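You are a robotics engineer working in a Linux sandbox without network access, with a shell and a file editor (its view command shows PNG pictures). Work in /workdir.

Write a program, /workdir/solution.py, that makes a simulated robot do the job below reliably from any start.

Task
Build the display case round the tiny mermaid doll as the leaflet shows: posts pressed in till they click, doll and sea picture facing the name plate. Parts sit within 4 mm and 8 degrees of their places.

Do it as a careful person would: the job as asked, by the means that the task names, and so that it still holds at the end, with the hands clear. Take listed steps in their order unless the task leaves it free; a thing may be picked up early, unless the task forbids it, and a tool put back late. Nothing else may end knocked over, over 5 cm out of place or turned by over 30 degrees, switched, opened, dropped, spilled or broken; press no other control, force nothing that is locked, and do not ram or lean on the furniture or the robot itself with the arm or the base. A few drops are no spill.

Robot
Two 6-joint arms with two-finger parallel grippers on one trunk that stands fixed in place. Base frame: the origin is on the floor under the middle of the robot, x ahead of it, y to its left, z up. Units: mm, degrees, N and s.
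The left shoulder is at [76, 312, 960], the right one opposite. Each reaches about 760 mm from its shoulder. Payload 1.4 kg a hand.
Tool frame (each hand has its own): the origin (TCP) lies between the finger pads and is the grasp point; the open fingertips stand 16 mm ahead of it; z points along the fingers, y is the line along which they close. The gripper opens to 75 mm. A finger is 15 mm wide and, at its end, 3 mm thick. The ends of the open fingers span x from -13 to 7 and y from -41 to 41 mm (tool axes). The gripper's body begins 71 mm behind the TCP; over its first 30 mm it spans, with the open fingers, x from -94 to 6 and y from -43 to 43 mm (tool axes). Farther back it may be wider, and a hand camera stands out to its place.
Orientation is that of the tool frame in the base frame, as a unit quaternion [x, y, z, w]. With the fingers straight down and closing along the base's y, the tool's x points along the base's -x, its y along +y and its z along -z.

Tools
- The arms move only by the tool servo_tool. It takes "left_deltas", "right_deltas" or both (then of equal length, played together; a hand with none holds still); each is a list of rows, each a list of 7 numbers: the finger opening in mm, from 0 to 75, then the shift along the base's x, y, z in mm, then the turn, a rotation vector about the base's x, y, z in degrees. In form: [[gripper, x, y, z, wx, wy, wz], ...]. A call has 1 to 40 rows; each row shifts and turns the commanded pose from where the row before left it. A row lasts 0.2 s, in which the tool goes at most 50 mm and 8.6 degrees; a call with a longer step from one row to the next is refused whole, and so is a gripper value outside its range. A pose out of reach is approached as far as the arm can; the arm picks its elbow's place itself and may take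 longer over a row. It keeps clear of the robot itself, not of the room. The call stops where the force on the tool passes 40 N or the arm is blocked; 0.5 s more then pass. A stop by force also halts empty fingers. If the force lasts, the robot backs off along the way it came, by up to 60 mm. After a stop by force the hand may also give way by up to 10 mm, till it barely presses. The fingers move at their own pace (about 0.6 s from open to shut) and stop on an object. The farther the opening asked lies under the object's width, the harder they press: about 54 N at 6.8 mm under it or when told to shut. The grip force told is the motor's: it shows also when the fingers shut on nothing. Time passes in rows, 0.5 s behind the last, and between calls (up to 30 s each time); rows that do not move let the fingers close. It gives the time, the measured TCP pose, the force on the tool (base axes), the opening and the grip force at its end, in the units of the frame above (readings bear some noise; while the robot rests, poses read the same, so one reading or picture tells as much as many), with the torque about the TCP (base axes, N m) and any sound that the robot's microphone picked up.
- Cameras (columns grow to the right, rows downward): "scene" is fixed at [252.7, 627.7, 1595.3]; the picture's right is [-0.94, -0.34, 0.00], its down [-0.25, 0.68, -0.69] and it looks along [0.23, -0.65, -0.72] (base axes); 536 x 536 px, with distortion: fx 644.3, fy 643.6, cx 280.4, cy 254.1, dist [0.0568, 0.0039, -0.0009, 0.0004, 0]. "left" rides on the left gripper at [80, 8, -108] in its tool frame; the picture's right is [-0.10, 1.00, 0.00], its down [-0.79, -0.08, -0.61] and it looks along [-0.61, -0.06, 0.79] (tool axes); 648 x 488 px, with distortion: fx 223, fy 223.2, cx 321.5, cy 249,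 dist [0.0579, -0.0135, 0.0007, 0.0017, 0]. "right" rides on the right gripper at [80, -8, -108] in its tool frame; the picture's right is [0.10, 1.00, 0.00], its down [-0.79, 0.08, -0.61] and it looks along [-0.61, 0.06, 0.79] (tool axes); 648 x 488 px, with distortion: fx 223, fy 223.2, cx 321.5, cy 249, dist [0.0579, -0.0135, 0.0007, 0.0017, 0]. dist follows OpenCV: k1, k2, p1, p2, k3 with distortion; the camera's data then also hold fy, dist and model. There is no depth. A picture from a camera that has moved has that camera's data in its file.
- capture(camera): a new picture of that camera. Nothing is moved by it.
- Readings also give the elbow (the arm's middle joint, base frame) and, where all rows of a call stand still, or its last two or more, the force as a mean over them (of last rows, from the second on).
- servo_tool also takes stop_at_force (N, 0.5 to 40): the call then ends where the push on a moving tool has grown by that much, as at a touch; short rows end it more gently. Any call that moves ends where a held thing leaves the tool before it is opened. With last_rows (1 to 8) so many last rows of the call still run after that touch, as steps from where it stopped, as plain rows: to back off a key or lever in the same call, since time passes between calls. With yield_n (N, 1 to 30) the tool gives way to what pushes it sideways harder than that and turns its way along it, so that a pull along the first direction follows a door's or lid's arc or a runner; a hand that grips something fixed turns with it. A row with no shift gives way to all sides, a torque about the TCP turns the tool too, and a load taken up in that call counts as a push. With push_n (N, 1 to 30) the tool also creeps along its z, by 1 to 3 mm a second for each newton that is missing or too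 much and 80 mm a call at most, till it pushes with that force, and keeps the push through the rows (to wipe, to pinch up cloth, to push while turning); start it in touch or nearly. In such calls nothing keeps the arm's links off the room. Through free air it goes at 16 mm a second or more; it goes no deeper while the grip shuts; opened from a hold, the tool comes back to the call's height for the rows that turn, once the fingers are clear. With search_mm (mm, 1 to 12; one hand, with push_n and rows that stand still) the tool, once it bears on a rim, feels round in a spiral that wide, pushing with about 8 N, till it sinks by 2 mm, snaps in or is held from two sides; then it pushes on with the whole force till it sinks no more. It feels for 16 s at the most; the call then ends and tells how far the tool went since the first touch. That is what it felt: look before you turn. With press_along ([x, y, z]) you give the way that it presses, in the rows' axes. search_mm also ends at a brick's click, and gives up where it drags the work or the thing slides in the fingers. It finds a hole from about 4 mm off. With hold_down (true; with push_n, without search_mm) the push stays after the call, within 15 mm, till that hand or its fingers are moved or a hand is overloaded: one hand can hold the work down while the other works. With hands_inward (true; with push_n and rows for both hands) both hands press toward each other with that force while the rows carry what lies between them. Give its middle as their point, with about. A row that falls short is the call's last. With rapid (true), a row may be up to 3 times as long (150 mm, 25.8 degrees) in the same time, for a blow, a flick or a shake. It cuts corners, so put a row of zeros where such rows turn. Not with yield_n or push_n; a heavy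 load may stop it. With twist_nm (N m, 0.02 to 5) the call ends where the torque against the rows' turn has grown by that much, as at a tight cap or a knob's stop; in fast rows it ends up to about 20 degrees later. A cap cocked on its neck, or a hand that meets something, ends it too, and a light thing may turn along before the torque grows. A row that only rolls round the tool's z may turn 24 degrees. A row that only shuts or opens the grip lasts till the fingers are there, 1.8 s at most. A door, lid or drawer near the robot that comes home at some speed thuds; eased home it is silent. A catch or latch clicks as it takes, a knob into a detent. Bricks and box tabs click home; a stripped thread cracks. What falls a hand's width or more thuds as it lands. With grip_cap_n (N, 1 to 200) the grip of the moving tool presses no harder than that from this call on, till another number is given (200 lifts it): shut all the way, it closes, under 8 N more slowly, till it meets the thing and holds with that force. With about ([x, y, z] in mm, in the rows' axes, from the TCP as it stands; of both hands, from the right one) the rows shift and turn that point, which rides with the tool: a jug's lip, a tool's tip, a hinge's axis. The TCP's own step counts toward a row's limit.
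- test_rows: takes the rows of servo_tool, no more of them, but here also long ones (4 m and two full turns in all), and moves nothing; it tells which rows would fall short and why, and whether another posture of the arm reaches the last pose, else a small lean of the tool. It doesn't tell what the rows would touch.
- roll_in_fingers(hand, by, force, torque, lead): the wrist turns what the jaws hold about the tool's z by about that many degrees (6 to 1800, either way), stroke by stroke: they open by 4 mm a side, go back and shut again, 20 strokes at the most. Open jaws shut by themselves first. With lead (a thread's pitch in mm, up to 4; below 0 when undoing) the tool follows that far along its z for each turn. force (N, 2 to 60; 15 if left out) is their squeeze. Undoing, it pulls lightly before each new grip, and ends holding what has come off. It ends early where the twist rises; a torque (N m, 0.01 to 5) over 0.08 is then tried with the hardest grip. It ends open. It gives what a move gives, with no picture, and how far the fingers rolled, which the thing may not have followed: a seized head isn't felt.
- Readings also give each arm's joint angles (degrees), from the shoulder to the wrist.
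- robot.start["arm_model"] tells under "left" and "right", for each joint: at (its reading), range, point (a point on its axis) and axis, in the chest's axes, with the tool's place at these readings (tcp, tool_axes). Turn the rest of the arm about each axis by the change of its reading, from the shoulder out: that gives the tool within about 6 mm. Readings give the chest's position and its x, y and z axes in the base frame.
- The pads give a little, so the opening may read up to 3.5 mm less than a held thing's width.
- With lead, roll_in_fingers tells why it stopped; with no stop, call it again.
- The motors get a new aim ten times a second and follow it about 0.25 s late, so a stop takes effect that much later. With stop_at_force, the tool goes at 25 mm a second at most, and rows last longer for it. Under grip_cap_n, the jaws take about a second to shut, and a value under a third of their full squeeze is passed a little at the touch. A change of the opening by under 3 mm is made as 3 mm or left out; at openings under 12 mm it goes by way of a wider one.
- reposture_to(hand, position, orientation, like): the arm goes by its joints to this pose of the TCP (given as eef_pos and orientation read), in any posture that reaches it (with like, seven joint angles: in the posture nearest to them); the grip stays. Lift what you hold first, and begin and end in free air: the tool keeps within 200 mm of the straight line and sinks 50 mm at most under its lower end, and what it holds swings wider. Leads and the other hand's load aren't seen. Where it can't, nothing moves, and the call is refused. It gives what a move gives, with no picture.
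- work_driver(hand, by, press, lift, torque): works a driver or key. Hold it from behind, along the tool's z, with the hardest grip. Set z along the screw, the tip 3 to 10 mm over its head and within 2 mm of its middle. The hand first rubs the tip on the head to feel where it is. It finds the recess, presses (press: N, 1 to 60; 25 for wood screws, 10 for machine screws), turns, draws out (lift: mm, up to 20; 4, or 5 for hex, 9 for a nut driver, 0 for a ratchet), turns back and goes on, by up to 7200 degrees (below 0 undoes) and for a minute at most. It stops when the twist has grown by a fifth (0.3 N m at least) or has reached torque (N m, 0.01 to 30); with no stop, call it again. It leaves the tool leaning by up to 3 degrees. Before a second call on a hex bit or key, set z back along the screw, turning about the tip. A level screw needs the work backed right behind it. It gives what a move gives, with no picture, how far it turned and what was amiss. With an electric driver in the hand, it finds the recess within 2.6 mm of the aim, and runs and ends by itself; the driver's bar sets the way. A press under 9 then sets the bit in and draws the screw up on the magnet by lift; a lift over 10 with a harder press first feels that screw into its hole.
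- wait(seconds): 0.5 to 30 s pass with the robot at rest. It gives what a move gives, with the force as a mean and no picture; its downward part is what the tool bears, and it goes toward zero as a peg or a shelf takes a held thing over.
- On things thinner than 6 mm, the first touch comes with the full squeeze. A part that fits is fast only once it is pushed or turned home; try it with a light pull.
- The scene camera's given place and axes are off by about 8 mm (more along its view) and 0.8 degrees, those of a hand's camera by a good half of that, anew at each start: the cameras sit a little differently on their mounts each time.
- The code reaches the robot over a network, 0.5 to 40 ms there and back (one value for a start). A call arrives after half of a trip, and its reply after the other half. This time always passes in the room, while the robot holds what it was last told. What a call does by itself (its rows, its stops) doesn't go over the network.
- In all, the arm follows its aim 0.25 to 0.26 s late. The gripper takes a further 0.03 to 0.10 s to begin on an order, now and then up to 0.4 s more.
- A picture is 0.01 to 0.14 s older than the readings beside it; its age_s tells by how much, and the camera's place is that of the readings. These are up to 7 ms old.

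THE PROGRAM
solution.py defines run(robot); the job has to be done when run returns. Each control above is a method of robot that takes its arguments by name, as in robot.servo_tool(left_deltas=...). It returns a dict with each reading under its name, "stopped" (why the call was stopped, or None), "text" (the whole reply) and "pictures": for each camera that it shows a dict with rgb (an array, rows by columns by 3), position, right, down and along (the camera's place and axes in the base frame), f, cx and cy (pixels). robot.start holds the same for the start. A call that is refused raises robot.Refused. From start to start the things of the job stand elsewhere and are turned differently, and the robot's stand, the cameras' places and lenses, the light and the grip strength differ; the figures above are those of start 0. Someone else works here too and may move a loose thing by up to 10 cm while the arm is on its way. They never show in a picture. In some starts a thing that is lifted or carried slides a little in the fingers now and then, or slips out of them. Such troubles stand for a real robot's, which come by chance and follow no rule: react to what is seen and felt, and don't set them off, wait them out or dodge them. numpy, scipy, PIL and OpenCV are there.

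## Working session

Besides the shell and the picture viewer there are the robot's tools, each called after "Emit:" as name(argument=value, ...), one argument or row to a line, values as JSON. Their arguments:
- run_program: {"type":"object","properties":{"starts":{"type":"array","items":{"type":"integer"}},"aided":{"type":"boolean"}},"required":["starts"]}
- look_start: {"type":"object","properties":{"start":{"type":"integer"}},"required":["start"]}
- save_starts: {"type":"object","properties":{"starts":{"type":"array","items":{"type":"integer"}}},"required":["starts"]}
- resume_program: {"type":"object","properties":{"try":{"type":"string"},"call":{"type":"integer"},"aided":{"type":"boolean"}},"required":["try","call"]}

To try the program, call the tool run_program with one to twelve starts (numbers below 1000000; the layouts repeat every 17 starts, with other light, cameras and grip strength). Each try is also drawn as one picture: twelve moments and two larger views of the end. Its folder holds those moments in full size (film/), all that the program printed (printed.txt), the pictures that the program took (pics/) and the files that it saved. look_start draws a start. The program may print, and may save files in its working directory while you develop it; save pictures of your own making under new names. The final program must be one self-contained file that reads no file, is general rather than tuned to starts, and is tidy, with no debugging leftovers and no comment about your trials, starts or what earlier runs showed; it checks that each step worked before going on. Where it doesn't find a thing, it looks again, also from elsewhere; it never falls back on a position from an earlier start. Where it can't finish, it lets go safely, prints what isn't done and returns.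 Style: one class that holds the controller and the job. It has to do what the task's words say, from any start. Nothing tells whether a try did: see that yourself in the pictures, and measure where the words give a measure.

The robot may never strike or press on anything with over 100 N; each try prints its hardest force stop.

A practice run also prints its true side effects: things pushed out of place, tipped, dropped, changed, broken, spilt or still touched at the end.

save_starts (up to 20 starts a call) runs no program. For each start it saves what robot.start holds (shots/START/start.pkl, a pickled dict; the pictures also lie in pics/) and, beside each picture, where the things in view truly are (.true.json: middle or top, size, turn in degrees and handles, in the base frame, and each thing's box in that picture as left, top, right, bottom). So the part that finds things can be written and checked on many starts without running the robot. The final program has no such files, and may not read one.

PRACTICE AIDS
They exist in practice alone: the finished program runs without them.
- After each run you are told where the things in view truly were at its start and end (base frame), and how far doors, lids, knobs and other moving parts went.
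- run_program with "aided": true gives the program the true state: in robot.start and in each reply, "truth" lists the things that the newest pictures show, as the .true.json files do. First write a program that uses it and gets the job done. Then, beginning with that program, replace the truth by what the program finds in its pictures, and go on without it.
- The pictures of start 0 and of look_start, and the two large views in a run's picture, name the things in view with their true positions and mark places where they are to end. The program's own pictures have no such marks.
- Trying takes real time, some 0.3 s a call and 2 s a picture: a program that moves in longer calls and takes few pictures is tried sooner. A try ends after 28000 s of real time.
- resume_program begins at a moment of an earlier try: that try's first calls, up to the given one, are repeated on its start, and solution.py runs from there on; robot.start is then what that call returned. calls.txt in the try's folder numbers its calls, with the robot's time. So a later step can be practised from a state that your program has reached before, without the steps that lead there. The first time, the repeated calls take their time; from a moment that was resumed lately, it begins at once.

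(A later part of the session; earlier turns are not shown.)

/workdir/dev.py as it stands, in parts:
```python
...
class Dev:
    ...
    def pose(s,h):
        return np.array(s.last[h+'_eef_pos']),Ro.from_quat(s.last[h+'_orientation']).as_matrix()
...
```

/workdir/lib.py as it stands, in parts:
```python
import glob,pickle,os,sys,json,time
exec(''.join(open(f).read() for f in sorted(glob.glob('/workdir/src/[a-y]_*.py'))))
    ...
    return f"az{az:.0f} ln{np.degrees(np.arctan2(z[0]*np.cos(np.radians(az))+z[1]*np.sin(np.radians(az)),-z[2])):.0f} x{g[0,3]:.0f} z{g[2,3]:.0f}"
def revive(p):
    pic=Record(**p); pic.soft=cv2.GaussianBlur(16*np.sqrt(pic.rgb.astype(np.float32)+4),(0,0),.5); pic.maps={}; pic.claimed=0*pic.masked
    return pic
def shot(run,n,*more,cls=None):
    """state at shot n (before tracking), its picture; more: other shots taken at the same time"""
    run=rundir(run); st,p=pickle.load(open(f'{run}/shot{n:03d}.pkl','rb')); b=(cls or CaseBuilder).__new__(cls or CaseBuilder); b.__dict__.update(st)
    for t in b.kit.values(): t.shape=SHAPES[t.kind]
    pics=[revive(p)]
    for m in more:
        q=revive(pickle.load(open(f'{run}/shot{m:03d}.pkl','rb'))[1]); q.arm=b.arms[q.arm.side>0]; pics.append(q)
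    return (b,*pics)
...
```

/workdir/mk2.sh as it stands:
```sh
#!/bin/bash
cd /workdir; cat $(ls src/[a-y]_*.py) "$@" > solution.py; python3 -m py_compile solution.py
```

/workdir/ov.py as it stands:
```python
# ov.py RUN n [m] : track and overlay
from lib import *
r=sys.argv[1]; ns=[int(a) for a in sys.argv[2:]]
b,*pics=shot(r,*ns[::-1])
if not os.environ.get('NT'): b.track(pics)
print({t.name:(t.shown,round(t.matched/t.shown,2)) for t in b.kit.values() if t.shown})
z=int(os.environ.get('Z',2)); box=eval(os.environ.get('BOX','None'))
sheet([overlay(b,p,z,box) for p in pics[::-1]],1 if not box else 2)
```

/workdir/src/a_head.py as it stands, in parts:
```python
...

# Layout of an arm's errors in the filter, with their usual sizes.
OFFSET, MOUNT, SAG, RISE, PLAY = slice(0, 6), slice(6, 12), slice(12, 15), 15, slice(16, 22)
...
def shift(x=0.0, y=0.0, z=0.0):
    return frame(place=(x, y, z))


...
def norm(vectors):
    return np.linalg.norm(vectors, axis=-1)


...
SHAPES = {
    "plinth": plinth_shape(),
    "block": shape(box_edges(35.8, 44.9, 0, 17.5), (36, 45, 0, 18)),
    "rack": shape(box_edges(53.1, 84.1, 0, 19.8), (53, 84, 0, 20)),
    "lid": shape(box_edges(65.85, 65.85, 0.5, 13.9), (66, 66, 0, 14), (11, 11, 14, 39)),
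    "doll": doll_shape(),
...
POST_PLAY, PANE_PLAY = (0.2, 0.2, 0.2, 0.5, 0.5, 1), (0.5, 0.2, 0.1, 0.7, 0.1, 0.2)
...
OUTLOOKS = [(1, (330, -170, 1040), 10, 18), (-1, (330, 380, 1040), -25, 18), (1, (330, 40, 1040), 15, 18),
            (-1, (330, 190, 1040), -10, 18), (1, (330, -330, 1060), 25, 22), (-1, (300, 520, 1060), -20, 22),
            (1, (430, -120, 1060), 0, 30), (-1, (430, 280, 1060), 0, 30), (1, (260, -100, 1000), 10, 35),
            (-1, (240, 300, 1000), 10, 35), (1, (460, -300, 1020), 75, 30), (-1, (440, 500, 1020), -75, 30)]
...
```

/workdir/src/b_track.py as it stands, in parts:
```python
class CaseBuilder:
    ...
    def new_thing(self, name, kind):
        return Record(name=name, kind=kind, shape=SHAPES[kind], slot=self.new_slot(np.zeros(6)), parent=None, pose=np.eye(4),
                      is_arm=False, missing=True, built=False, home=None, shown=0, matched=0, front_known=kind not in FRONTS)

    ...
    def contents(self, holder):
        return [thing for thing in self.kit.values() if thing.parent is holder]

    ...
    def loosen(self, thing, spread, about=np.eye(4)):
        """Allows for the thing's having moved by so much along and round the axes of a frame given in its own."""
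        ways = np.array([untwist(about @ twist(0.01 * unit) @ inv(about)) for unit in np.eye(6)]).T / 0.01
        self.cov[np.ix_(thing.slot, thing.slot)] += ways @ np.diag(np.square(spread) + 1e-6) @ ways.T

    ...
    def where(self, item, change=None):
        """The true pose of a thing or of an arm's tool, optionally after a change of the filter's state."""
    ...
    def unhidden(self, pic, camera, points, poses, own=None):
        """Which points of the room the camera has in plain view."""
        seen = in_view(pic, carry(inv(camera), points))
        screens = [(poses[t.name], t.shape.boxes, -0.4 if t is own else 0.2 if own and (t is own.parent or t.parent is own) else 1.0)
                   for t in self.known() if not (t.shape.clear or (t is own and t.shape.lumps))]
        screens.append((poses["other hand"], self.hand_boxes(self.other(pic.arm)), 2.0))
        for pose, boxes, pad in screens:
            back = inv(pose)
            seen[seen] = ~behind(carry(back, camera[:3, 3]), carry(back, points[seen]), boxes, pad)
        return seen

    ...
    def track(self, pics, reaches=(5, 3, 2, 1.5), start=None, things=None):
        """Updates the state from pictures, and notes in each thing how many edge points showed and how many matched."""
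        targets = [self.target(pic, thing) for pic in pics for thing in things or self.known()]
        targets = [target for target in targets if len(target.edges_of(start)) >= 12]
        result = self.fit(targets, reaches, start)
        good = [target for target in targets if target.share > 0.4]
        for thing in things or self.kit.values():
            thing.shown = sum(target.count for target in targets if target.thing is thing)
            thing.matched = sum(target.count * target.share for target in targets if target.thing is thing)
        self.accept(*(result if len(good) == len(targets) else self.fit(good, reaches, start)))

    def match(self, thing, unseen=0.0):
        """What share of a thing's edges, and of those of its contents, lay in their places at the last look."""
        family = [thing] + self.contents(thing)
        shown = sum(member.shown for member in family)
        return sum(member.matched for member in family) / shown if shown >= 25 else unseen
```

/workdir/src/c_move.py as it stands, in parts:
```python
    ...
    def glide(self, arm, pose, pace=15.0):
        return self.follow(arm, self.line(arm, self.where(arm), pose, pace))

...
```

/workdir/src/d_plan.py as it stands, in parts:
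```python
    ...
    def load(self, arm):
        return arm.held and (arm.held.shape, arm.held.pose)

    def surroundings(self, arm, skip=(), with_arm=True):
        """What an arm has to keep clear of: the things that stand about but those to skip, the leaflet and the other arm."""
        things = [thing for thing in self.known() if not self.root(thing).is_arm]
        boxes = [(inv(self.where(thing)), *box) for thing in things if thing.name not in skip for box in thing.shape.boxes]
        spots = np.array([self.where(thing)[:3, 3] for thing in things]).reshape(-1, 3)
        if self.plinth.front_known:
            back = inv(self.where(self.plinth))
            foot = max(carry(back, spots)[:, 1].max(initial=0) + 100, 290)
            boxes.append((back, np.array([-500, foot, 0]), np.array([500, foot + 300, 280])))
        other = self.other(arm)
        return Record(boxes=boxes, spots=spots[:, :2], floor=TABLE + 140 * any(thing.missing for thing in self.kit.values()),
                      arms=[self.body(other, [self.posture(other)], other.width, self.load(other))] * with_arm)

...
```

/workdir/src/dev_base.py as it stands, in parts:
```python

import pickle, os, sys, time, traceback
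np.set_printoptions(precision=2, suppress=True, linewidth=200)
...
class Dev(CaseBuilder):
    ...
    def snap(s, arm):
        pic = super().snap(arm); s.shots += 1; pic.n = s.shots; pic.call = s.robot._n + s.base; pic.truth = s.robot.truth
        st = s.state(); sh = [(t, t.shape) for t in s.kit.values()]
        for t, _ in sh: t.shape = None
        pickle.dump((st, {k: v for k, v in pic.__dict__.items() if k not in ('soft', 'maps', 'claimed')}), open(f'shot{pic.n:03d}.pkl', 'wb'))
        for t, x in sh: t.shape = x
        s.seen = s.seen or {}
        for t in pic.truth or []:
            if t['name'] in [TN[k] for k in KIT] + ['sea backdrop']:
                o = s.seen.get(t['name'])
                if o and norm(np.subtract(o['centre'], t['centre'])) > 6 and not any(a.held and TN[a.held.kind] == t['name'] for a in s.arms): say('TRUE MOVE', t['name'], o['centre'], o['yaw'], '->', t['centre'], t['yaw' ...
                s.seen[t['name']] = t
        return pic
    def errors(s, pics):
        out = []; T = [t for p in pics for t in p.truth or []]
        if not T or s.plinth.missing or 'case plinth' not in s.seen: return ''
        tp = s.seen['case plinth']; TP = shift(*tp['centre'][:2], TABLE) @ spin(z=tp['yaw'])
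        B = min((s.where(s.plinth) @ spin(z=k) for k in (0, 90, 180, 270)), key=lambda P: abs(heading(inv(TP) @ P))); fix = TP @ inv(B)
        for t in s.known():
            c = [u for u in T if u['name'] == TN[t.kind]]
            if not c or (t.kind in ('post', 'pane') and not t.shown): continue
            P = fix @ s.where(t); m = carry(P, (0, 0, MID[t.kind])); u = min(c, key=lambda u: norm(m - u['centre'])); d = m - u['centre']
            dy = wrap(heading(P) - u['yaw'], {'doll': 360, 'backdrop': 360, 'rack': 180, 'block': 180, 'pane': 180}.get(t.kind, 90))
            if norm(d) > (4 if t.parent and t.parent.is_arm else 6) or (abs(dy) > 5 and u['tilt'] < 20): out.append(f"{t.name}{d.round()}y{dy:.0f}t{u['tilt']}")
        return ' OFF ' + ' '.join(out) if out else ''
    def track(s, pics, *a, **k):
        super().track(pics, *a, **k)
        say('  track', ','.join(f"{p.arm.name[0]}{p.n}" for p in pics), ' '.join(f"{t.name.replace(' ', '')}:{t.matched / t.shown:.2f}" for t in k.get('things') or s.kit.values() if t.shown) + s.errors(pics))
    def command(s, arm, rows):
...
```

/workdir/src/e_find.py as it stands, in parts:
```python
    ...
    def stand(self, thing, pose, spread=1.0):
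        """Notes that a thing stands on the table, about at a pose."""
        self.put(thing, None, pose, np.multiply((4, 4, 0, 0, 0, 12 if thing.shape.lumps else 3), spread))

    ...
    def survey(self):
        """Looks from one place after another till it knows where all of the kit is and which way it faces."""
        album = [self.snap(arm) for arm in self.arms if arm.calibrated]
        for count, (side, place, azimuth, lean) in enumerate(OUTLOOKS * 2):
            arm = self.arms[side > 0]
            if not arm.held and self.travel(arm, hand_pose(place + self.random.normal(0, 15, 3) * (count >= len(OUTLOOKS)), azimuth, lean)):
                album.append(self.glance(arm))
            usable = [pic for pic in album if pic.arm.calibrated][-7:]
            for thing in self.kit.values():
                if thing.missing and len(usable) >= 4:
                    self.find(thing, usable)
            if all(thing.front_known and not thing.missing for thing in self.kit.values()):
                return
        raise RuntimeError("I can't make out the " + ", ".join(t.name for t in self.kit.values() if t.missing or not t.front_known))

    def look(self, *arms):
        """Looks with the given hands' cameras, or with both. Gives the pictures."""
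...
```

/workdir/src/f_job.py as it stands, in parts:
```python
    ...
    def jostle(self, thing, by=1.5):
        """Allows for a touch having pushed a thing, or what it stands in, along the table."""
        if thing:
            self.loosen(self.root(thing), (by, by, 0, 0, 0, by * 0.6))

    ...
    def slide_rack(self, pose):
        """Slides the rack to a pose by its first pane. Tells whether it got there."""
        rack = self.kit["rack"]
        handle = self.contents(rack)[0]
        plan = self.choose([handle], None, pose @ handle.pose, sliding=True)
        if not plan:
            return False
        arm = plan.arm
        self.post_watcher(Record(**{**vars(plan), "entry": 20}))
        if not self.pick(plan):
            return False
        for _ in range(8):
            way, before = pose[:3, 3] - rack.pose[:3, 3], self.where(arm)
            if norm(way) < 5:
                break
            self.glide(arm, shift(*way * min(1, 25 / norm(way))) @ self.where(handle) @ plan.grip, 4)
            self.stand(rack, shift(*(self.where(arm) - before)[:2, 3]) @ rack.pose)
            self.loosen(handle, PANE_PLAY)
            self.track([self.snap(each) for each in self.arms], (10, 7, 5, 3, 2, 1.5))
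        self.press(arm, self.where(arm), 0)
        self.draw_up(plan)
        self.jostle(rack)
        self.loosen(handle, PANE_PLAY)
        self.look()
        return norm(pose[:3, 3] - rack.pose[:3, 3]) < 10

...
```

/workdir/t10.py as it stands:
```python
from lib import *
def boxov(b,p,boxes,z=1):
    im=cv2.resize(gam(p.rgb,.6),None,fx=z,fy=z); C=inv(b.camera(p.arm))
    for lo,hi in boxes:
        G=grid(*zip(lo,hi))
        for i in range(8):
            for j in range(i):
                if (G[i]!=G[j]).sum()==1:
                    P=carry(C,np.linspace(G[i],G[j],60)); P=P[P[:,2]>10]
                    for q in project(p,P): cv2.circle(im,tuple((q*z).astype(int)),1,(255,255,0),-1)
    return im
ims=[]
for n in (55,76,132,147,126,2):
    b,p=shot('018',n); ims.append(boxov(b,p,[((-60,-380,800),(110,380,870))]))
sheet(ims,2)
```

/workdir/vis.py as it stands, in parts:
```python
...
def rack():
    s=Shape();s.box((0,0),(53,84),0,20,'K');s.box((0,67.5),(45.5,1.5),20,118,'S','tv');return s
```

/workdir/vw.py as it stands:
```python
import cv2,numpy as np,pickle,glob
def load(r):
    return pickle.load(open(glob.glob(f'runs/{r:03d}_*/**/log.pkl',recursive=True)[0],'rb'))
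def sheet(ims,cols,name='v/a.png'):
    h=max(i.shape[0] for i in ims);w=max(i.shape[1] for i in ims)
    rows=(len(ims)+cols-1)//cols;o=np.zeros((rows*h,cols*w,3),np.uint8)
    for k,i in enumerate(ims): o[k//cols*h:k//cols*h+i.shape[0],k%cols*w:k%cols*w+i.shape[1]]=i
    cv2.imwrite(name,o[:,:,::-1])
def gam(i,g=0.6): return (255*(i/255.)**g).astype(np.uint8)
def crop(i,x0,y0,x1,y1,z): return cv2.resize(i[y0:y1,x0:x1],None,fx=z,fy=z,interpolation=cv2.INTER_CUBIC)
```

View /workdir/v/a.png

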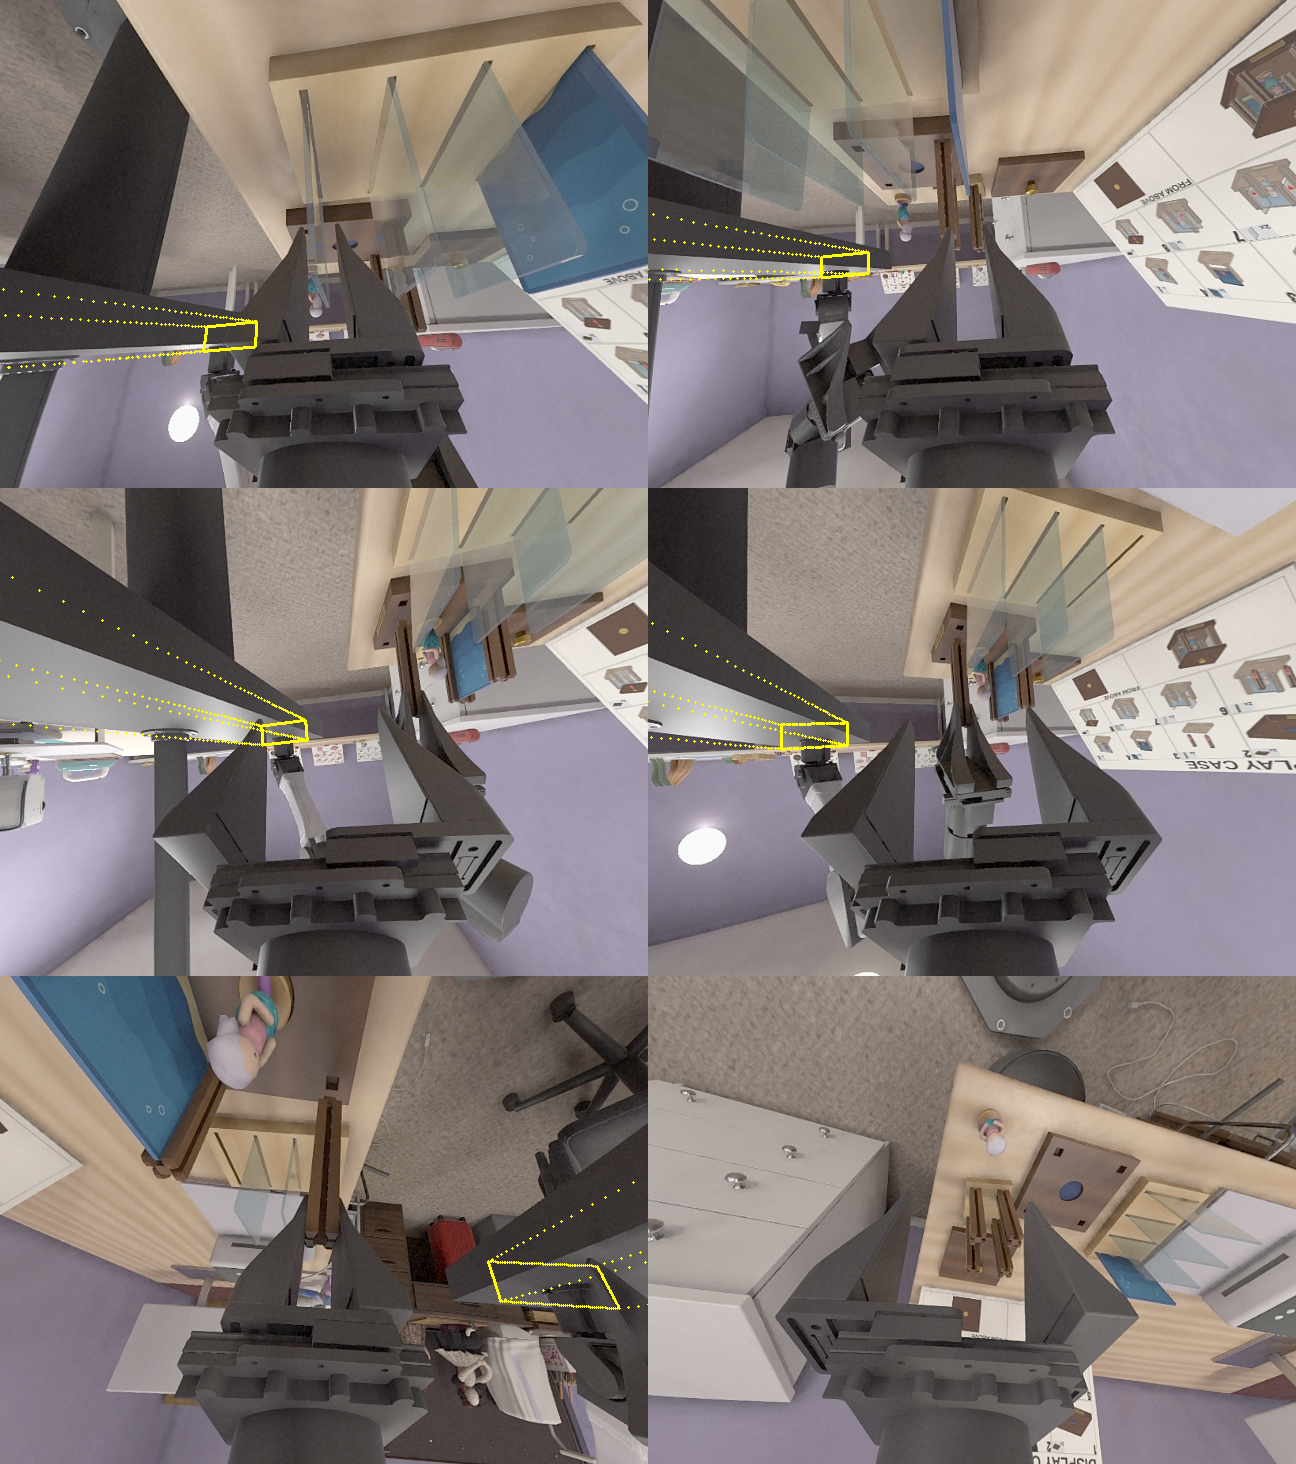

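```bash
cd /workdir && sed -i 's/\[((-60,-380,800),(110,380,870))\]/[((-100,-400,800),(160,400,860)),((-25,-25,860),(25,25,1600))]/; s/(55,76,132,147,126,2)/(55,132,147,126)/' t10.py && python3 t10.py
```

```text
(no output)
```

View /workdir/v/a.png

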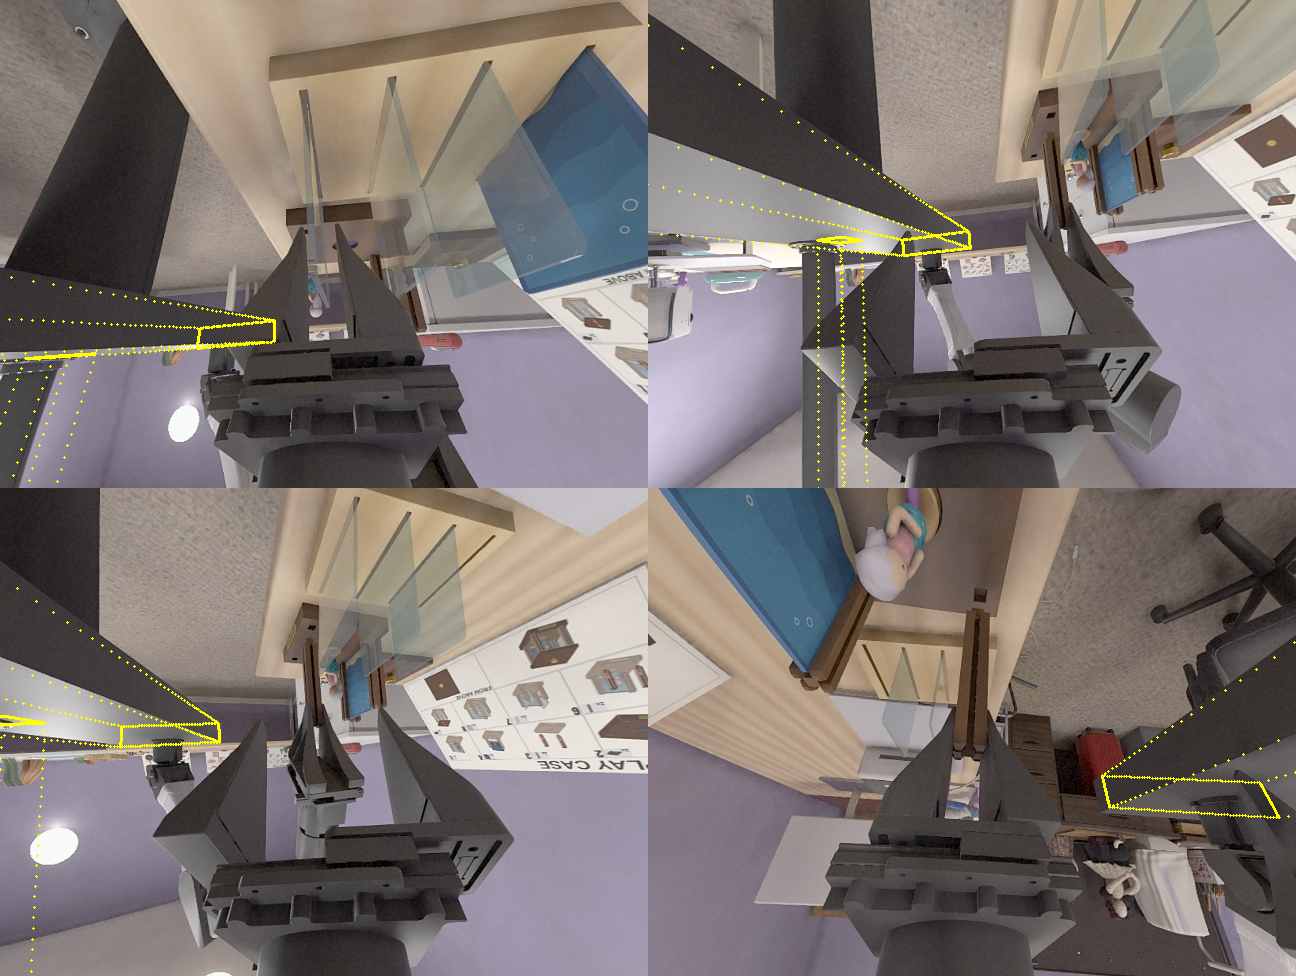

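```bash
cd /workdir && for d in runs/017*; do echo $d $(stat -c %y $d/shot001.pkl | cut -c12-19) $(stat -c %y $d/shot008.pkl | cut -c12-19) $(stat -c %y $d/film.png | cut -c12-19); done; for n in 001 010 050 100 126 152; do stat -c %y runs/018_start0/shot$n.pkl | cut -c12-19; done; stat -c %y runs/018_start0/film.png;  head -20 runs/018_start0/calls.txt; du -sh runs/018_start0
```

```text
runs/017_start104 07:24:34 07:24:53 00:00:00
runs/017_start105 07:24:03 07:24:25 00:00:00
runs/017_start106 07:24:03 07:24:27 00:00:00
runs/017_start107 07:24:36 07:24:57 00:00:00
runs/017_start109 07:24:59 07:25:18 00:00:00
runs/017_start110 07:24:01 07:24:22 00:00:00
runs/017_start111 07:25:01 07:25:20 00:00:00
runs/017_start113 07:24:34 07:24:54 00:00:00
runs/017_start114 07:24:03 07:24:25 00:00:00
runs/017_start115 07:25:02 07:25:20 00:00:00
runs/017_start117 07:24:36 07:24:55 00:00:00
runs/017_start118 07:24:57 07:25:15 00:00:00
07:45:29
07:46:33
07:49:13
07:51:40
07:52:54
08:07:02
1970-01-01 00:00:00.000000000 +0000
1 0.1 s capture
2 0.3 s capture
3 2.3 s servo_tool
4 2.3 s capture
5 4.9 s servo_tool
6 5.0 s capture
7 8.6 s servo_tool
8 8.6 s capture
9 12.6 s servo_tool
10 12.6 s capture
11 24.1 s servo_tool
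12 24.2 s capture
13 32.3 s servo_tool
14 32.4 s capture
15 40.2 s servo_tool
16 40.2 s capture
17 53.3 s servo_tool
18 53.3 s capture
19 66.6 s servo_tool
20 69.8 s servo_tool
417M	runs/018_start0
```

```bash
cd /workdir && awk '/choose\(\(pane 0\),None/{f=1} f{print; n++} n>42{exit}' runs/018_start0/log.txt | cut -c1-230; ls runs/018_start0/pics | head -5; du -sh runs/018_start0/pics; ls -la runs/018_start0/shot100.pkl; tail -4 runs/018_start0/calls.txt
```

```text
choose((pane 0),None,[386.6 175.7 735.1]y-97) -> [pane 0 left az-0 ln30 x0 z83 rooms [33. 36.] clear 16 worth -6.7] cpu0 
viewpoint(right,<(4, 3)>,<dict>,((<(7, 270, 3)>,<(270,)>)),[ 0.99 -0.13 -0.  ],pane 0) -> (0.00,[474.1 -50.2 909.5]y-100) cpu0 
route(left,[ 12.9   26.61  91.62  58.56  60.   -83.54]) -> <(23, 6)> cpu0 
   #135 t=183.6 l n=25 p=[429.7 168.6 893.5] lag=[ 2.2 -0.5 -2.  -0.9  0.7 -0.3] F=[-8.5  0.1 -1.6] w=20.0
  track l53,r54 plinth:0.97 doll:0.93 lid:0.96 rack:0.87 block:0.88 post0:0.76 post1:0.90 post2:0.93 post3:0.82 pane0:0.74 pane1:0.87 pane2:0.77 backdrop:0.89
all_in_place(pane 0) -> True cpu0 
   #138 t=186.6 l n=10 p=[432.  169.2 818.2] lag=[-3.5 -0.2 -8.5 -0.7  1.1 -0.3] F=[ 1.1 -1.3  2.7] w=20.0
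  track l55 plinth:0.89 doll:0.77 lid:0.92 rack:0.92 post3:0.68 pane0:0.91 pane1:0.82 pane2:0.70 backdrop:0.74
   #140 t=187.7 l n=1 p=[431.3 168.4 818.2] lag=[-3.5 -0.3 -8.4 -0.6  1.1 -0.3] F=[ 0.8 -1.1  4.7] w=2.2
  track l56,r57 plinth:0.95 lid:0.91 rack:0.91 block:0.93 post0:1.00 post1:0.91 post2:0.96 post3:0.81 pane0:0.97 pane1:0.83 pane2:0.73 backdrop:0.75
pick() -> True cpu1 astray [ 1.5 45.2  0.  -0.  -0.1 -0. ]
   #143 t=190.4 l n=9 p=[423.4 169.8 820.5] lag=[-15.3  -0.4   3.8  -0.3   2.6   0.1] F=[ 7.6 -1.3 -1. ] w=2.2
  track l58,r59 plinth:0.93 lid:0.88 rack:0.90 block:0.73 post0:0.51 post1:0.87 post2:0.81 post3:0.81 pane0:0.91 pane1:0.82 pane2:0.68 backdrop:0.74
   #146 t=193.3 l n=9 p=[413.1 171.7 820.8] lag=[-11.9   0.6   2.5   0.5   1.7   0.5] F=[ 8.9 -1.1 -2.3] w=2.2
TRUE MOVE sea backdrop [562.0, 155.0, 791.0] -97.0 -> [554.0, 156.0, 791.0] -97.0 0
TRUE MOVE slotted block [495.0, 163.0, 740.0] -97.0 -> [487.0, 164.0, 740.0] -97.0 0
  track l60,r61 plinth:0.93 lid:0.91 rack:0.92 block:0.93 post1:0.90 post2:0.76 post3:0.85 pane0:0.81 pane1:0.81 pane2:0.73 backdrop:0.74
   #149 t=196.1 l n=9 p=[399.6 175.3 821. ] lag=[-8.4  0.6  1.4  1.   0.9  0.2] F=[ 8.1 -0.5 -2.7] w=2.2
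TRUE MOVE sea backdrop [554.0, 156.0, 791.0] -97.0 -> [542.0, 160.0, 791.0] -97.0 0
TRUE MOVE slotted block [487.0, 164.0, 740.0] -97.0 -> [475.0, 168.0, 740.0] -97.0 0
  track l62,r63 plinth:0.90 lid:0.77 rack:0.87 block:0.73 post1:0.81 post2:0.86 post3:0.85 pane0:0.82 pane1:0.82 pane2:0.78 backdrop:0.77
   #152 t=198.8 l n=8 p=[386.4 177.1 821.1] lag=[-8.5  0.2  0.4  0.9  0.9 -0.4] F=[ 7.5  0.  -1.8] w=2.2
TRUE MOVE sea backdrop [542.0, 160.0, 791.0] -97.0 -> [531.0, 165.0, 792.0] -96.0 0
TRUE MOVE slotted block [475.0, 168.0, 740.0] -97.0 -> [464.0, 171.0, 740.0] -96.0 0
  track l64,r65 plinth:0.92 lid:0.89 rack:0.88 block:0.95 post1:0.83 post2:0.93 post3:0.82 pane0:0.62 pane1:0.78 pane2:0.73 backdrop:0.75
   #155 t=200.9 l n=5 p=[385.4 177.2 820.8] lag=[-16.    1.2  -5.1   1.1   3.1   0.1] F=[6.2 0.6 0.7] w=2.2
  track l66,r67 plinth:0.90 lid:0.89 rack:0.87 block:0.93 post1:0.76 post2:0.92 post3:0.81 pane0:0.57 pane1:0.84 pane2:0.73 backdrop:0.77
   #158 t=203.0 l n=5 p=[386.9 177.4 821.3] lag=[-9.8 -2.9 -6.2  0.3  3.1 -0.2] F=[-4.5  2.1  0.9] w=2.2
  track l68,r69 plinth:0.84 lid:0.66 rack:0.88 block:0.79 post1:0.78 post2:0.94 post3:0.83 pane0:0.56 pane1:0.83 pane2:0.73 backdrop:0.76
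   #161 t=205.8 l n=6 p=[387.7 176.2 821.6] lag=[-9.6 -4.2 -6.1 -0.3  3.  -0.8] F=[-5.1  1.7  0.8] w=2.2
  track l70,r71 plinth:0.91 lid:0.87 rack:0.87 block:0.89 post1:0.83 post2:0.89 post3:0.84 pane0:0.51 pane1:0.86 pane2:0.72 backdrop:0.78
   #164 t=207.8 l n=5 p=[389.4 176.4 822.1] lag=[-8.9 -4.4 -6.1 -0.3  2.6 -1.3] F=[-5.   2.2  1.7] w=2.2
  track l72,r73 plinth:0.92 lid:0.92 rack:0.86 block:0.88 post1:0.84 post2:0.93 post3:0.83 pane0:0.56 pane1:0.88 pane2:0.76 backdrop:0.74
   #167 t=209.6 l n=3 p=[389.7 177.  822.1] lag=[ 1.   0.1  0.9 -0.1 -0.3 -0. ] F=[-2.1 -0.2 -1.7] w=2.2
   #168 t=210.5 l n=1 p=[389.7 176.9 822.1] lag=[ 0.9  0.3  0.9 -0.1 -0.3 -0. ] F=[-3.  -0.2 -0.9] w=20.2
   #169 t=213.0 l n=10 p=[388.7 178.1 898.7] lag=[ 4.8 -1.1 10.4 -0.1 -1.3 -0. ] F=[-0.5 -1.2 -4. ] w=20.2
  track l74,r75 plinth:0.93 doll:0.89 lid:0.93 rack:0.79 block:0.73 post1:0.85 post2:0.98 post3:0.91 pane0:0.71 pane1:0.79 pane2:0.84 backdrop:0.82
slide_rack([453.6 167.2 730. ]y-97) -> False cpu7 
choose((backdrop),plinth,[ 0. 50. 22.]y0) -> [backdrop left az-0 ln45 x0 z98 rooms [16. 10.] clear 10 worth -12.2] cpu0 
viewpoint(right,<(4, 3)>,<dict>,((<(6, 270, 3)>,<(270,)>)),[ 0.99 -0.16 -0.  ],backdrop) -> (0.00,[338.1 -31.8 968.6]y-165) cpu0 
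route(right,[ 53.64  -3.55 122.28  16.27 119.47  26.2 ]) -> <(14, 6)> cpu0 
   #172 t=217.8 r n=16 p=[338.5 -30.4 971.5] lag=[-1.  -1.8  3.4  1.  -1.3 -0.4] F=[4.8 4.9 2.3] w=75.1
route(left,[  6.06  53.71  50.14  75.92  44.97 -89.29]) -> <(12, 6)> cpu0 
000_left.json
000_left.png
000_right.json
000_right.png
000_scene.json
66M	runs/018_start0/pics
-rw-r--r-- 1 agent agent 2345819 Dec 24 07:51 runs/018_start0/shot100.pkl
322 891.7 s servo_tool
323 891.7 s capture
324 909.6 s servo_tool
325 915.2 s servo_tool
```

```bash
cd /workdir && ls runs/018_start0/pics | sed -n '7,14p' && python3 - <<'EOF'
import re
def sub(f,a,b,n=1):
    s=open(f).read(); assert s.count(a)>=1,(f,a); open(f,'w').write(s.replace(a,b) if n==0 else s.replace(a,b,n))
sub('src/a_head.py','''# Layout of an arm's errors''','''# Boxes round the robot's own trunk: the beam, the shoulders on it and the mast.
TRUNK = np.array([[(-110, -400, 0), (160, 400, 860)], [(-110, -400, 860), (120, 400, 990)], [(-75, -35, 990), (0, 35, 1700)]])

# Layout of an arm's errors''')
sub('src/d_plan.py','''        spots = np.array(''','''        boxes += [(np.eye(4), *box) for box in TRUNK]
        spots = np.array(''')
sub('src/d_plan.py','the leaflet and the other arm','the leaflet and the robot')
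sub('src/b_track.py','''        for pose, boxes, pad in screens:''','''        for pose, boxes, pad in screens + [(np.eye(4), TRUNK[:1], 3.0)]:''')
sub('src/b_track.py','home=None, shown=0, matched=0,','home=None, tally=np.zeros((2, 2)),')
sub('src/b_track.py','''        for thing in things or self.kit.values():
            thing.shown = sum(target.count for target in targets if target.thing is thing)
            thing.matched = sum(target.count * target.share for target in targets if target.thing is thing)
''','''        for thing in things or self.kit.values():
            thing.tally = np.zeros((2, 2))
        for target in targets:
            target.thing.tally[int(target.pic.arm.side > 0)] = target.count, target.count * target.share
''')
sub('src/b_track.py','notes in each thing how many edge points showed and how many matched','tallies for each thing and camera the edge points that showed and matched')
sub('src/b_track.py','''lay in their places at the last look."""
        family = [thing] + self.contents(thing)
        shown = sum(member.shown for member in family)
        return sum(member.matched for member in family) / shown if shown >= 25 else unseen
''','''lay in their places in the better of the last pictures."""
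        tally = sum(member.tally for member in [thing] + self.contents(thing))
        return max((matched / shown for shown, matched in tally if shown >= max(25, tally.max() / 4)), default=unseen)
''')
sub('src/f_job.py','''        for _ in range(8):
            way, before = pose[:3, 3] - rack.pose[:3, 3], self.where(arm)
            if norm(way) < 5:
                break
            self.glide(arm, shift(*way * min(1, 25 / norm(way))) @ self.where(handle) @ plan.grip, 4)
            self.stand(rack, shift(*(self.where(arm) - before)[:2, 3]) @ rack.pose)
            self.loosen(handle, PANE_PLAY)
''','''        aim = self.where(arm)
        for _ in range(10):
            way, before = pose[:3, 3] - rack.pose[:3, 3], self.where(arm)
            if norm(way) < 5:
                break
            aim = shift(*(before - aim)[:2, 3] * 0.7 + way[:2] * min(1, 20 / norm(way))) @ aim
            self.glide(arm, aim, 4)
            self.stand(rack, shift(*(self.where(arm) - before)[:2, 3]) @ rack.pose)
            self.loosen(handle, 3 * np.array(PANE_PLAY))
''')
sub('src/f_job.py','''        self.jostle(rack)
        self.loosen(handle, PANE_PLAY)''','''        self.jostle(rack)
        self.loosen(handle, 3 * np.array(PANE_PLAY))''')
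sub('src/e_find.py','enumerate(OUTLOOKS * 2)','enumerate(OUTLOOKS)')
# dev harness
sub('src/dev_base.py','import pickle,','import zlib, pickle,')
sub('src/dev_base.py','''pickle.dump((st, {k: v for k, v in pic.__dict__.items() if k not in ('soft', 'maps', 'claimed')}), open(f'shot{pic.n:03d}.pkl', 'wb'))''',
 '''open(f'shot{pic.n:03d}.pkl', 'wb').write(zlib.compress(pickle.dumps((st, {k: v for k, v in pic.__dict__.items() if k not in ('soft', 'maps', 'claimed', 'rgb')})), 1))''')
sub('src/dev_base.py','and not t.shown)','and not t.tally.any())')
sub('src/dev_base.py','''{t.matched / t.shown:.2f}" for t in k.get('things') or s.kit.values() if t.shown)''','''{'/'.join(f'{100 * m / n:.0f}' if n else '-' for n, m in t.tally)}" for t in k.get('things') or s.kit.values() if t.tally.any())''')
sub('lib.py',"import glob,","import zlib,glob,")
sub('lib.py','''def revive(p):
    pic=Record(**p);''','''def rawshot(run,n):
    d=open(f'{run}/shot{n:03d}.pkl','rb').read(); st,p=pickle.loads(d if d[0]==0x80 else zlib.decompress(d))
    if 'rgb' not in p: p['rgb']=cv2.imread(f"{run}/pics/{p['n']:03d}_{p['arm'].name}.png")[:,:,::-1].copy()
    return st,p
def revive(p):
    pic=Record(**p);''')
sub('lib.py',"pickle.load(open(f'{run}/shot{n:03d}.pkl','rb')); b=","rawshot(run,n); b=")
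sub('lib.py',"pickle.load(open(f'{run}/shot{m:03d}.pkl','rb'))[1]","rawshot(run,m)[1]")
sub('lib.py',"t.shape=SHAPES[t.kind]","t.shape=SHAPES[t.kind]; t.tally=getattr(t,'tally',np.zeros((2,2)))")
sub('ov.py',"(t.shown,round(t.matched/t.shown,2)) for t in b.kit.values() if t.shown","' '.join(f'{m:.0f}/{n:.0f}' for n,m in t.tally) for t in b.kit.values() if t.tally.any()")
EOF
grep -n "shown\|matched" src/[a-y]_*.py src/dev_base.py | cut -c1-160; python3 - <<'EOF'
import pickle,cv2,numpy as np,os
os.chdir('/workdir')
from lib import *
st,p=rawshot('runs/018_start0',125); print(p['n'],p['call'],p['arm'].name)
for f in sorted(glob.glob('runs/018_start0/pics/*left.png')):
    if (cv2.imread(f)[:,:,::-1]==p['rgb']).all(): print(f)
EOF
```

```text
001_left.json
001_left.png
002_right.json
002_right.png
004_right.json
004_right.png
006_left.json
006_left.png
src/b_track.py:222:        """Updates the state from pictures, and tallies for each thing and camera the edge points that showed and matched."""
src/b_track.py:236:        return max((matched / shown for shown, matched in tally if shown >= max(25, tally.max() / 4)), default=unseen)
125 272 left
runs/018_start0/pics/302_left.png
```

```bash
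cd /workdir && cat > ed.py <<'EOF'
def sub(f,a,b,n=1):
    f=f if '/' in f or f in('lib.py','ov.py') else [g for g in __import__('glob').glob('src/'+f+'*')][0]
    s=open(f).read(); assert s.count(a)>=1,(f,a); assert n!=1 or s.count(a)==1,('several',f,a); open(f,'w').write(s.replace(a,b))
def block(f,start,end,new):
    """replace from the line that starts with `start` up to (not including) `end`"""
    f=f if '/' in f else [g for g in __import__('glob').glob('src/'+f+'*')][0]
    s=open(f).read(); i=s.index(start); j=s.index(end,i+1) if end else len(s); open(f,'w').write(s[:i]+new+s[j:])
EOF
python3 - <<'EOF'
from ed import *
sub('dev_base',"if k not in ('soft', 'maps', 'claimed', 'rgb')}))","if k not in ('soft', 'maps', 'claimed', 'rgb')} | {'png': cv2.imencode('.png', pic.rgb)[1]}))")
sub('lib.py','''cv2.imread(f"{run}/pics/{p['n']:03d}_{p['arm'].name}.png")[:,:,::-1].copy()''',"cv2.imdecode(p.pop('png'),1)")
EOF
cat > clean.sh <<'EOF'
#!/bin/bash
rm -rf /workdir/runs/*/pics; df -h /workdir | tail -1
EOF
chmod +x clean.sh; ./mk2.sh src/dev_base.py
```

```text
(no output)
```

Emit:
run_program(
  starts=[0,1,2,3],
  aided=true,
)

```text
start 0: the program ran to its end; ended at 734 s after 664 calls; force stops 0; side effects: none; picture: runs/019_start0/film.png
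truly, at the start (base frame, mm): case plinth middle [434.0, 11.0, 741.0], turned -99.0 degrees; sea backdrop middle [563.0, 155.0, 791.0], turned -97.0 degrees; clear pane middle [518.0, 160.0, 791.0], turned -97.0 degrees; clear pane middle [474.0, 165.0, 791.0], turned -97.0 degrees; clear pane middle [429.0, 171.0, 791.0], turned -97.0 degrees; tiny mermaid doll middle [354.0, -130.0, 778.0], turned -67.0 degrees; case lid middle [612.0, -113.0, 749.0], turned -99.0 degrees; grooved post middle [452.0, -93.0, 800.0], turned -89.0 degrees; grooved post middle [508.0, -92.0, 800.0], turned -89.0 degrees; grooved post middle [453.0, -137.0, 800.0], turned -89.0 degrees; grooved post middle [509.0, -136.0, 800.0], turned -89.0 degrees; post block middle [480.0, -115.0, 739.0], turned -89.0 degrees; photo printer middle [579.0, 487.0, 783.0], turned -9.0 degrees; closed laptop middle [550.0, 393.0, 738.0], turned -9.0 degrees; slotted block middle [496.0, 163.0, 740.0], turned -97.0 degrees
truly, at the end (base frame, mm): case plinth middle [434.0, 11.0, 741.0], turned -99.0 degrees; sea backdrop middle [484.0, 3.0, 808.0], turned -99.0 degrees; clear pane middle [426.0, -38.0, 808.0], turned -9.0 degrees; clear pane middle [441.0, 61.0, 808.0], turned -9.0 degrees; clear pane middle [384.0, 19.0, 808.0], turned -99.0 degrees; tiny mermaid doll middle [434.0, 11.0, 794.0], turned -99.0 degrees; case lid middle [433.0, 11.0, 880.0], turned -99.0 degrees; grooved post middle [491.0, 52.0, 804.0], turned -9.0 degrees; grooved post middle [377.0, -31.0, 804.0], turned -99.0 degrees; grooved post middle [475.0, -46.0, 804.0], turned -9.0 degrees; grooved post middle [392.0, 68.0, 804.0], turned -99.0 degrees; post block middle [480.0, -114.0, 739.0], turned -89.0 degrees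; photo printer middle [579.0, 487.0, 783.0], turned -9.0 degrees; closed laptop middle [550.0, 393.0, 738.0], turned -9.0 degrees; slotted block middle [477.0, 164.0, 740.0], turned -99.0 degrees
Stopped: the lid won't go into its place. Not done: lid.

start 1: the program ran to its end; ended at 516 s after 488 calls; force stops 0; side effects: none; picture: runs/019_start1/film.png
truly, at the start (base frame, mm): case plinth middle [434.0, 81.0, 741.0], turned -99.0 degrees; sea backdrop middle [563.0, 211.0, 791.0], turned -110.0 degrees; clear pane middle [521.0, 227.0, 791.0], turned -110.0 degrees; clear pane middle [479.0, 243.0, 791.0], turned -110.0 degrees; clear pane middle [437.0, 258.0, 791.0], turned -110.0 degrees; tiny mermaid doll middle [359.0, -37.0, 778.0], turned -67.0 degrees; case lid middle [612.0, -35.0, 749.0], turned -97.0 degrees; grooved post middle [438.0, -33.0, 800.0], turned -99.0 degrees; grooved post middle [493.0, -41.0, 800.0], turned -99.0 degrees; grooved post middle [431.0, -76.0, 800.0], turned -99.0 degrees; grooved post middle [486.0, -85.0, 800.0], turned -99.0 degrees; post block middle [462.0, -59.0, 739.0], turned -99.0 degrees; photo printer middle [579.0, 557.0, 783.0], turned -9.0 degrees; closed laptop middle [550.0, 464.0, 738.0], turned -9.0 degrees; slotted block middle [500.0, 235.0, 740.0], turned -110.0 degrees
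truly, at the end (base frame, mm): case plinth middle [434.0, 81.0, 741.0], turned -99.0 degrees; sea backdrop middle [563.0, 211.0, 791.0], turned -110.0 degrees; clear pane middle [521.0, 227.0, 791.0], turned -110.0 degrees; clear pane middle [479.0, 243.0, 791.0], turned -110.0 degrees; clear pane middle [437.0, 258.0, 791.0], turned -110.0 degrees; tiny mermaid doll middle [359.0, -37.0, 778.0], turned -67.0 degrees; case lid middle [612.0, -35.0, 749.0], turned -97.0 degrees; grooved post middle [491.0, 123.0, 804.0], turned -10.0 degrees; grooved post middle [485.0, -39.0, 800.0], turned -96.0 degrees; grooved post middle [475.0, 24.0, 804.0], turned -9.0 degrees; grooved post middle [481.0, -82.0, 800.0], turned -95.0 degrees; post block middle [455.0, -58.0, 739.0], turned -95.0 degrees; photo printer middle [579.0, 557.0, 783.0], turned -9.0 degrees; closed laptop middle [550.0, 464.0, 738.0], turned -9.0 degrees; slotted block middle [500.0, 235.0, 740.0], turned -110.0 degrees
Stopped: I find no way to bring the sea backdrop to its place. Not done: sea backdrop, doll, left front post, right front post, left pane, right pane, front pane, lid.

start 2: the program ran to its end; ended at 779 s after 677 calls; force stops 0; side effects: none; picture: runs/019_start2/film.png
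truly, at the start (base frame, mm): case plinth middle [399.0, 264.0, 741.0], turned -54.0 degrees; sea backdrop middle [417.0, 474.0, 791.0], turned -58.0 degrees; clear pane middle [379.0, 450.0, 791.0], turned -58.0 degrees; clear pane middle [341.0, 426.0, 791.0], turned -58.0 degrees; clear pane middle [303.0, 402.0, 791.0], turned -58.0 degrees; tiny mermaid doll middle [418.0, 121.0, 778.0], turned -97.0 degrees; case lid middle [612.0, 303.0, 749.0], turned -54.0 degrees; grooved post middle [495.0, 209.0, 800.0], turned -79.0 degrees; grooved post middle [550.0, 219.0, 800.0], turned -79.0 degrees; grooved post middle [503.0, 166.0, 800.0], turned -79.0 degrees; grooved post middle [558.0, 176.0, 800.0], turned -79.0 degrees; slotted block middle [360.0, 438.0, 740.0], turned -58.0 degrees; closed laptop middle [211.0, 616.0, 738.0], turned 36.0 degrees; photo printer middle [165.0, 704.0, 783.0], turned 36.0 degrees; post block middle [526.0, 193.0, 739.0], turned -79.0 degrees; display case leaflet middle [716.0, 522.0, 863.0], turned -57.0 degrees
truly, at the end (base frame, mm): case plinth middle [399.0, 264.0, 741.0], turned -54.0 degrees; sea backdrop middle [439.0, 294.0, 808.0], turned -54.0 degrees; clear pane middle [428.0, 224.0, 808.0], turned 36.0 degrees; clear pane middle [359.0, 236.0, 808.0], turned -54.0 degrees; tiny mermaid doll middle [399.0, 265.0, 794.0], turned -54.0 degrees; case lid middle [395.0, 270.0, 883.0], turned -55.0 degrees; grooved post middle [411.0, 334.0, 804.0], turned 36.0 degrees; grooved post middle [330.0, 276.0, 804.0], turned -54.0 degrees; grooved post middle [469.0, 253.0, 804.0], turned -54.0 degrees; grooved post middle [388.0, 195.0, 804.0], turned -144.0 degrees; slotted block middle [360.0, 438.0, 740.0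], turned -58.0 degrees; closed laptop middle [211.0, 616.0, 738.0], turned 36.0 degrees; photo printer middle [165.0, 704.0, 783.0], turned 36.0 degrees; post block middle [527.0, 193.0, 739.0], turned -79.0 degrees; display case leaflet middle [716.0, 522.0, 863.0], turned -57.0 degrees
Stopped: the lid won't go into its place. Not done: lid.

start 3: the program ran to its end; ended at 466 s after 407 calls; force stops 0; side effects: none; picture: runs/019_start3/film.png
truly, at the start (base frame, mm): case plinth middle [434.0, -60.0, 741.0], turned -99.0 degrees; sea backdrop middle [598.0, 68.0, 791.0], turned -103.0 degrees; clear pane middle [554.0, 78.0, 791.0], turned -103.0 degrees; clear pane middle [511.0, 88.0, 791.0], turned -103.0 degrees; clear pane middle [467.0, 98.0, 791.0], turned -103.0 degrees; tiny mermaid doll middle [354.0, -174.0, 778.0], turned 112.0 degrees; case lid middle [612.0, -183.0, 749.0], turned -99.0 degrees; grooved post middle [438.0, -174.0, 800.0], turned -99.0 degrees; grooved post middle [493.0, -183.0, 800.0], turned -99.0 degrees; grooved post middle [431.0, -217.0, 800.0], turned -99.0 degrees; grooved post middle [486.0, -226.0, 800.0], turned -99.0 degrees; photo printer middle [579.0, 416.0, 783.0], turned -9.0 degrees; closed laptop middle [550.0, 322.0, 738.0], turned -9.0 degrees; mermaid doll middle [511.0, 761.0, 866.0], turned -9.0 degrees; post block middle [462.0, -200.0, 739.0], turned -99.0 degrees
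truly, at the end (base frame, mm): case plinth middle [434.0, -60.0, 741.0], turned -99.0 degrees; sea backdrop middle [598.0, 68.0, 791.0], turned -103.0 degrees; clear pane middle [554.0, 78.0, 791.0], turned -103.0 degrees; clear pane middle [511.0, 88.0, 791.0], turned -103.0 degrees; clear pane middle [464.0, 98.0, 791.0], turned -103.0 degrees; tiny mermaid doll middle [354.0, -174.0, 778.0], turned 112.0 degrees; case lid middle [612.0, -183.0, 749.0], turned -99.0 degrees; grooved post middle [491.0, -18.0, 804.0], turned 171.0 degrees; grooved post middle [493.0, -183.0, 800.0], turned -99.0 degrees; grooved post middle [476.0, -117.0, 804.0], turned -98.0 degrees; grooved post middle [486.0, -226.0, 800.0], turned -99.0 degrees; photo printer middle [579.0, 416.0, 783.0], turned -9.0 degrees; closed laptop middle [550.0, 322.0, 738.0], turned -9.0 degrees
Stopped: I find no way to bring the sea backdrop to its place. Not done: sea backdrop, doll, left front post, right front post, left pane, right pane, front pane, lid.
```

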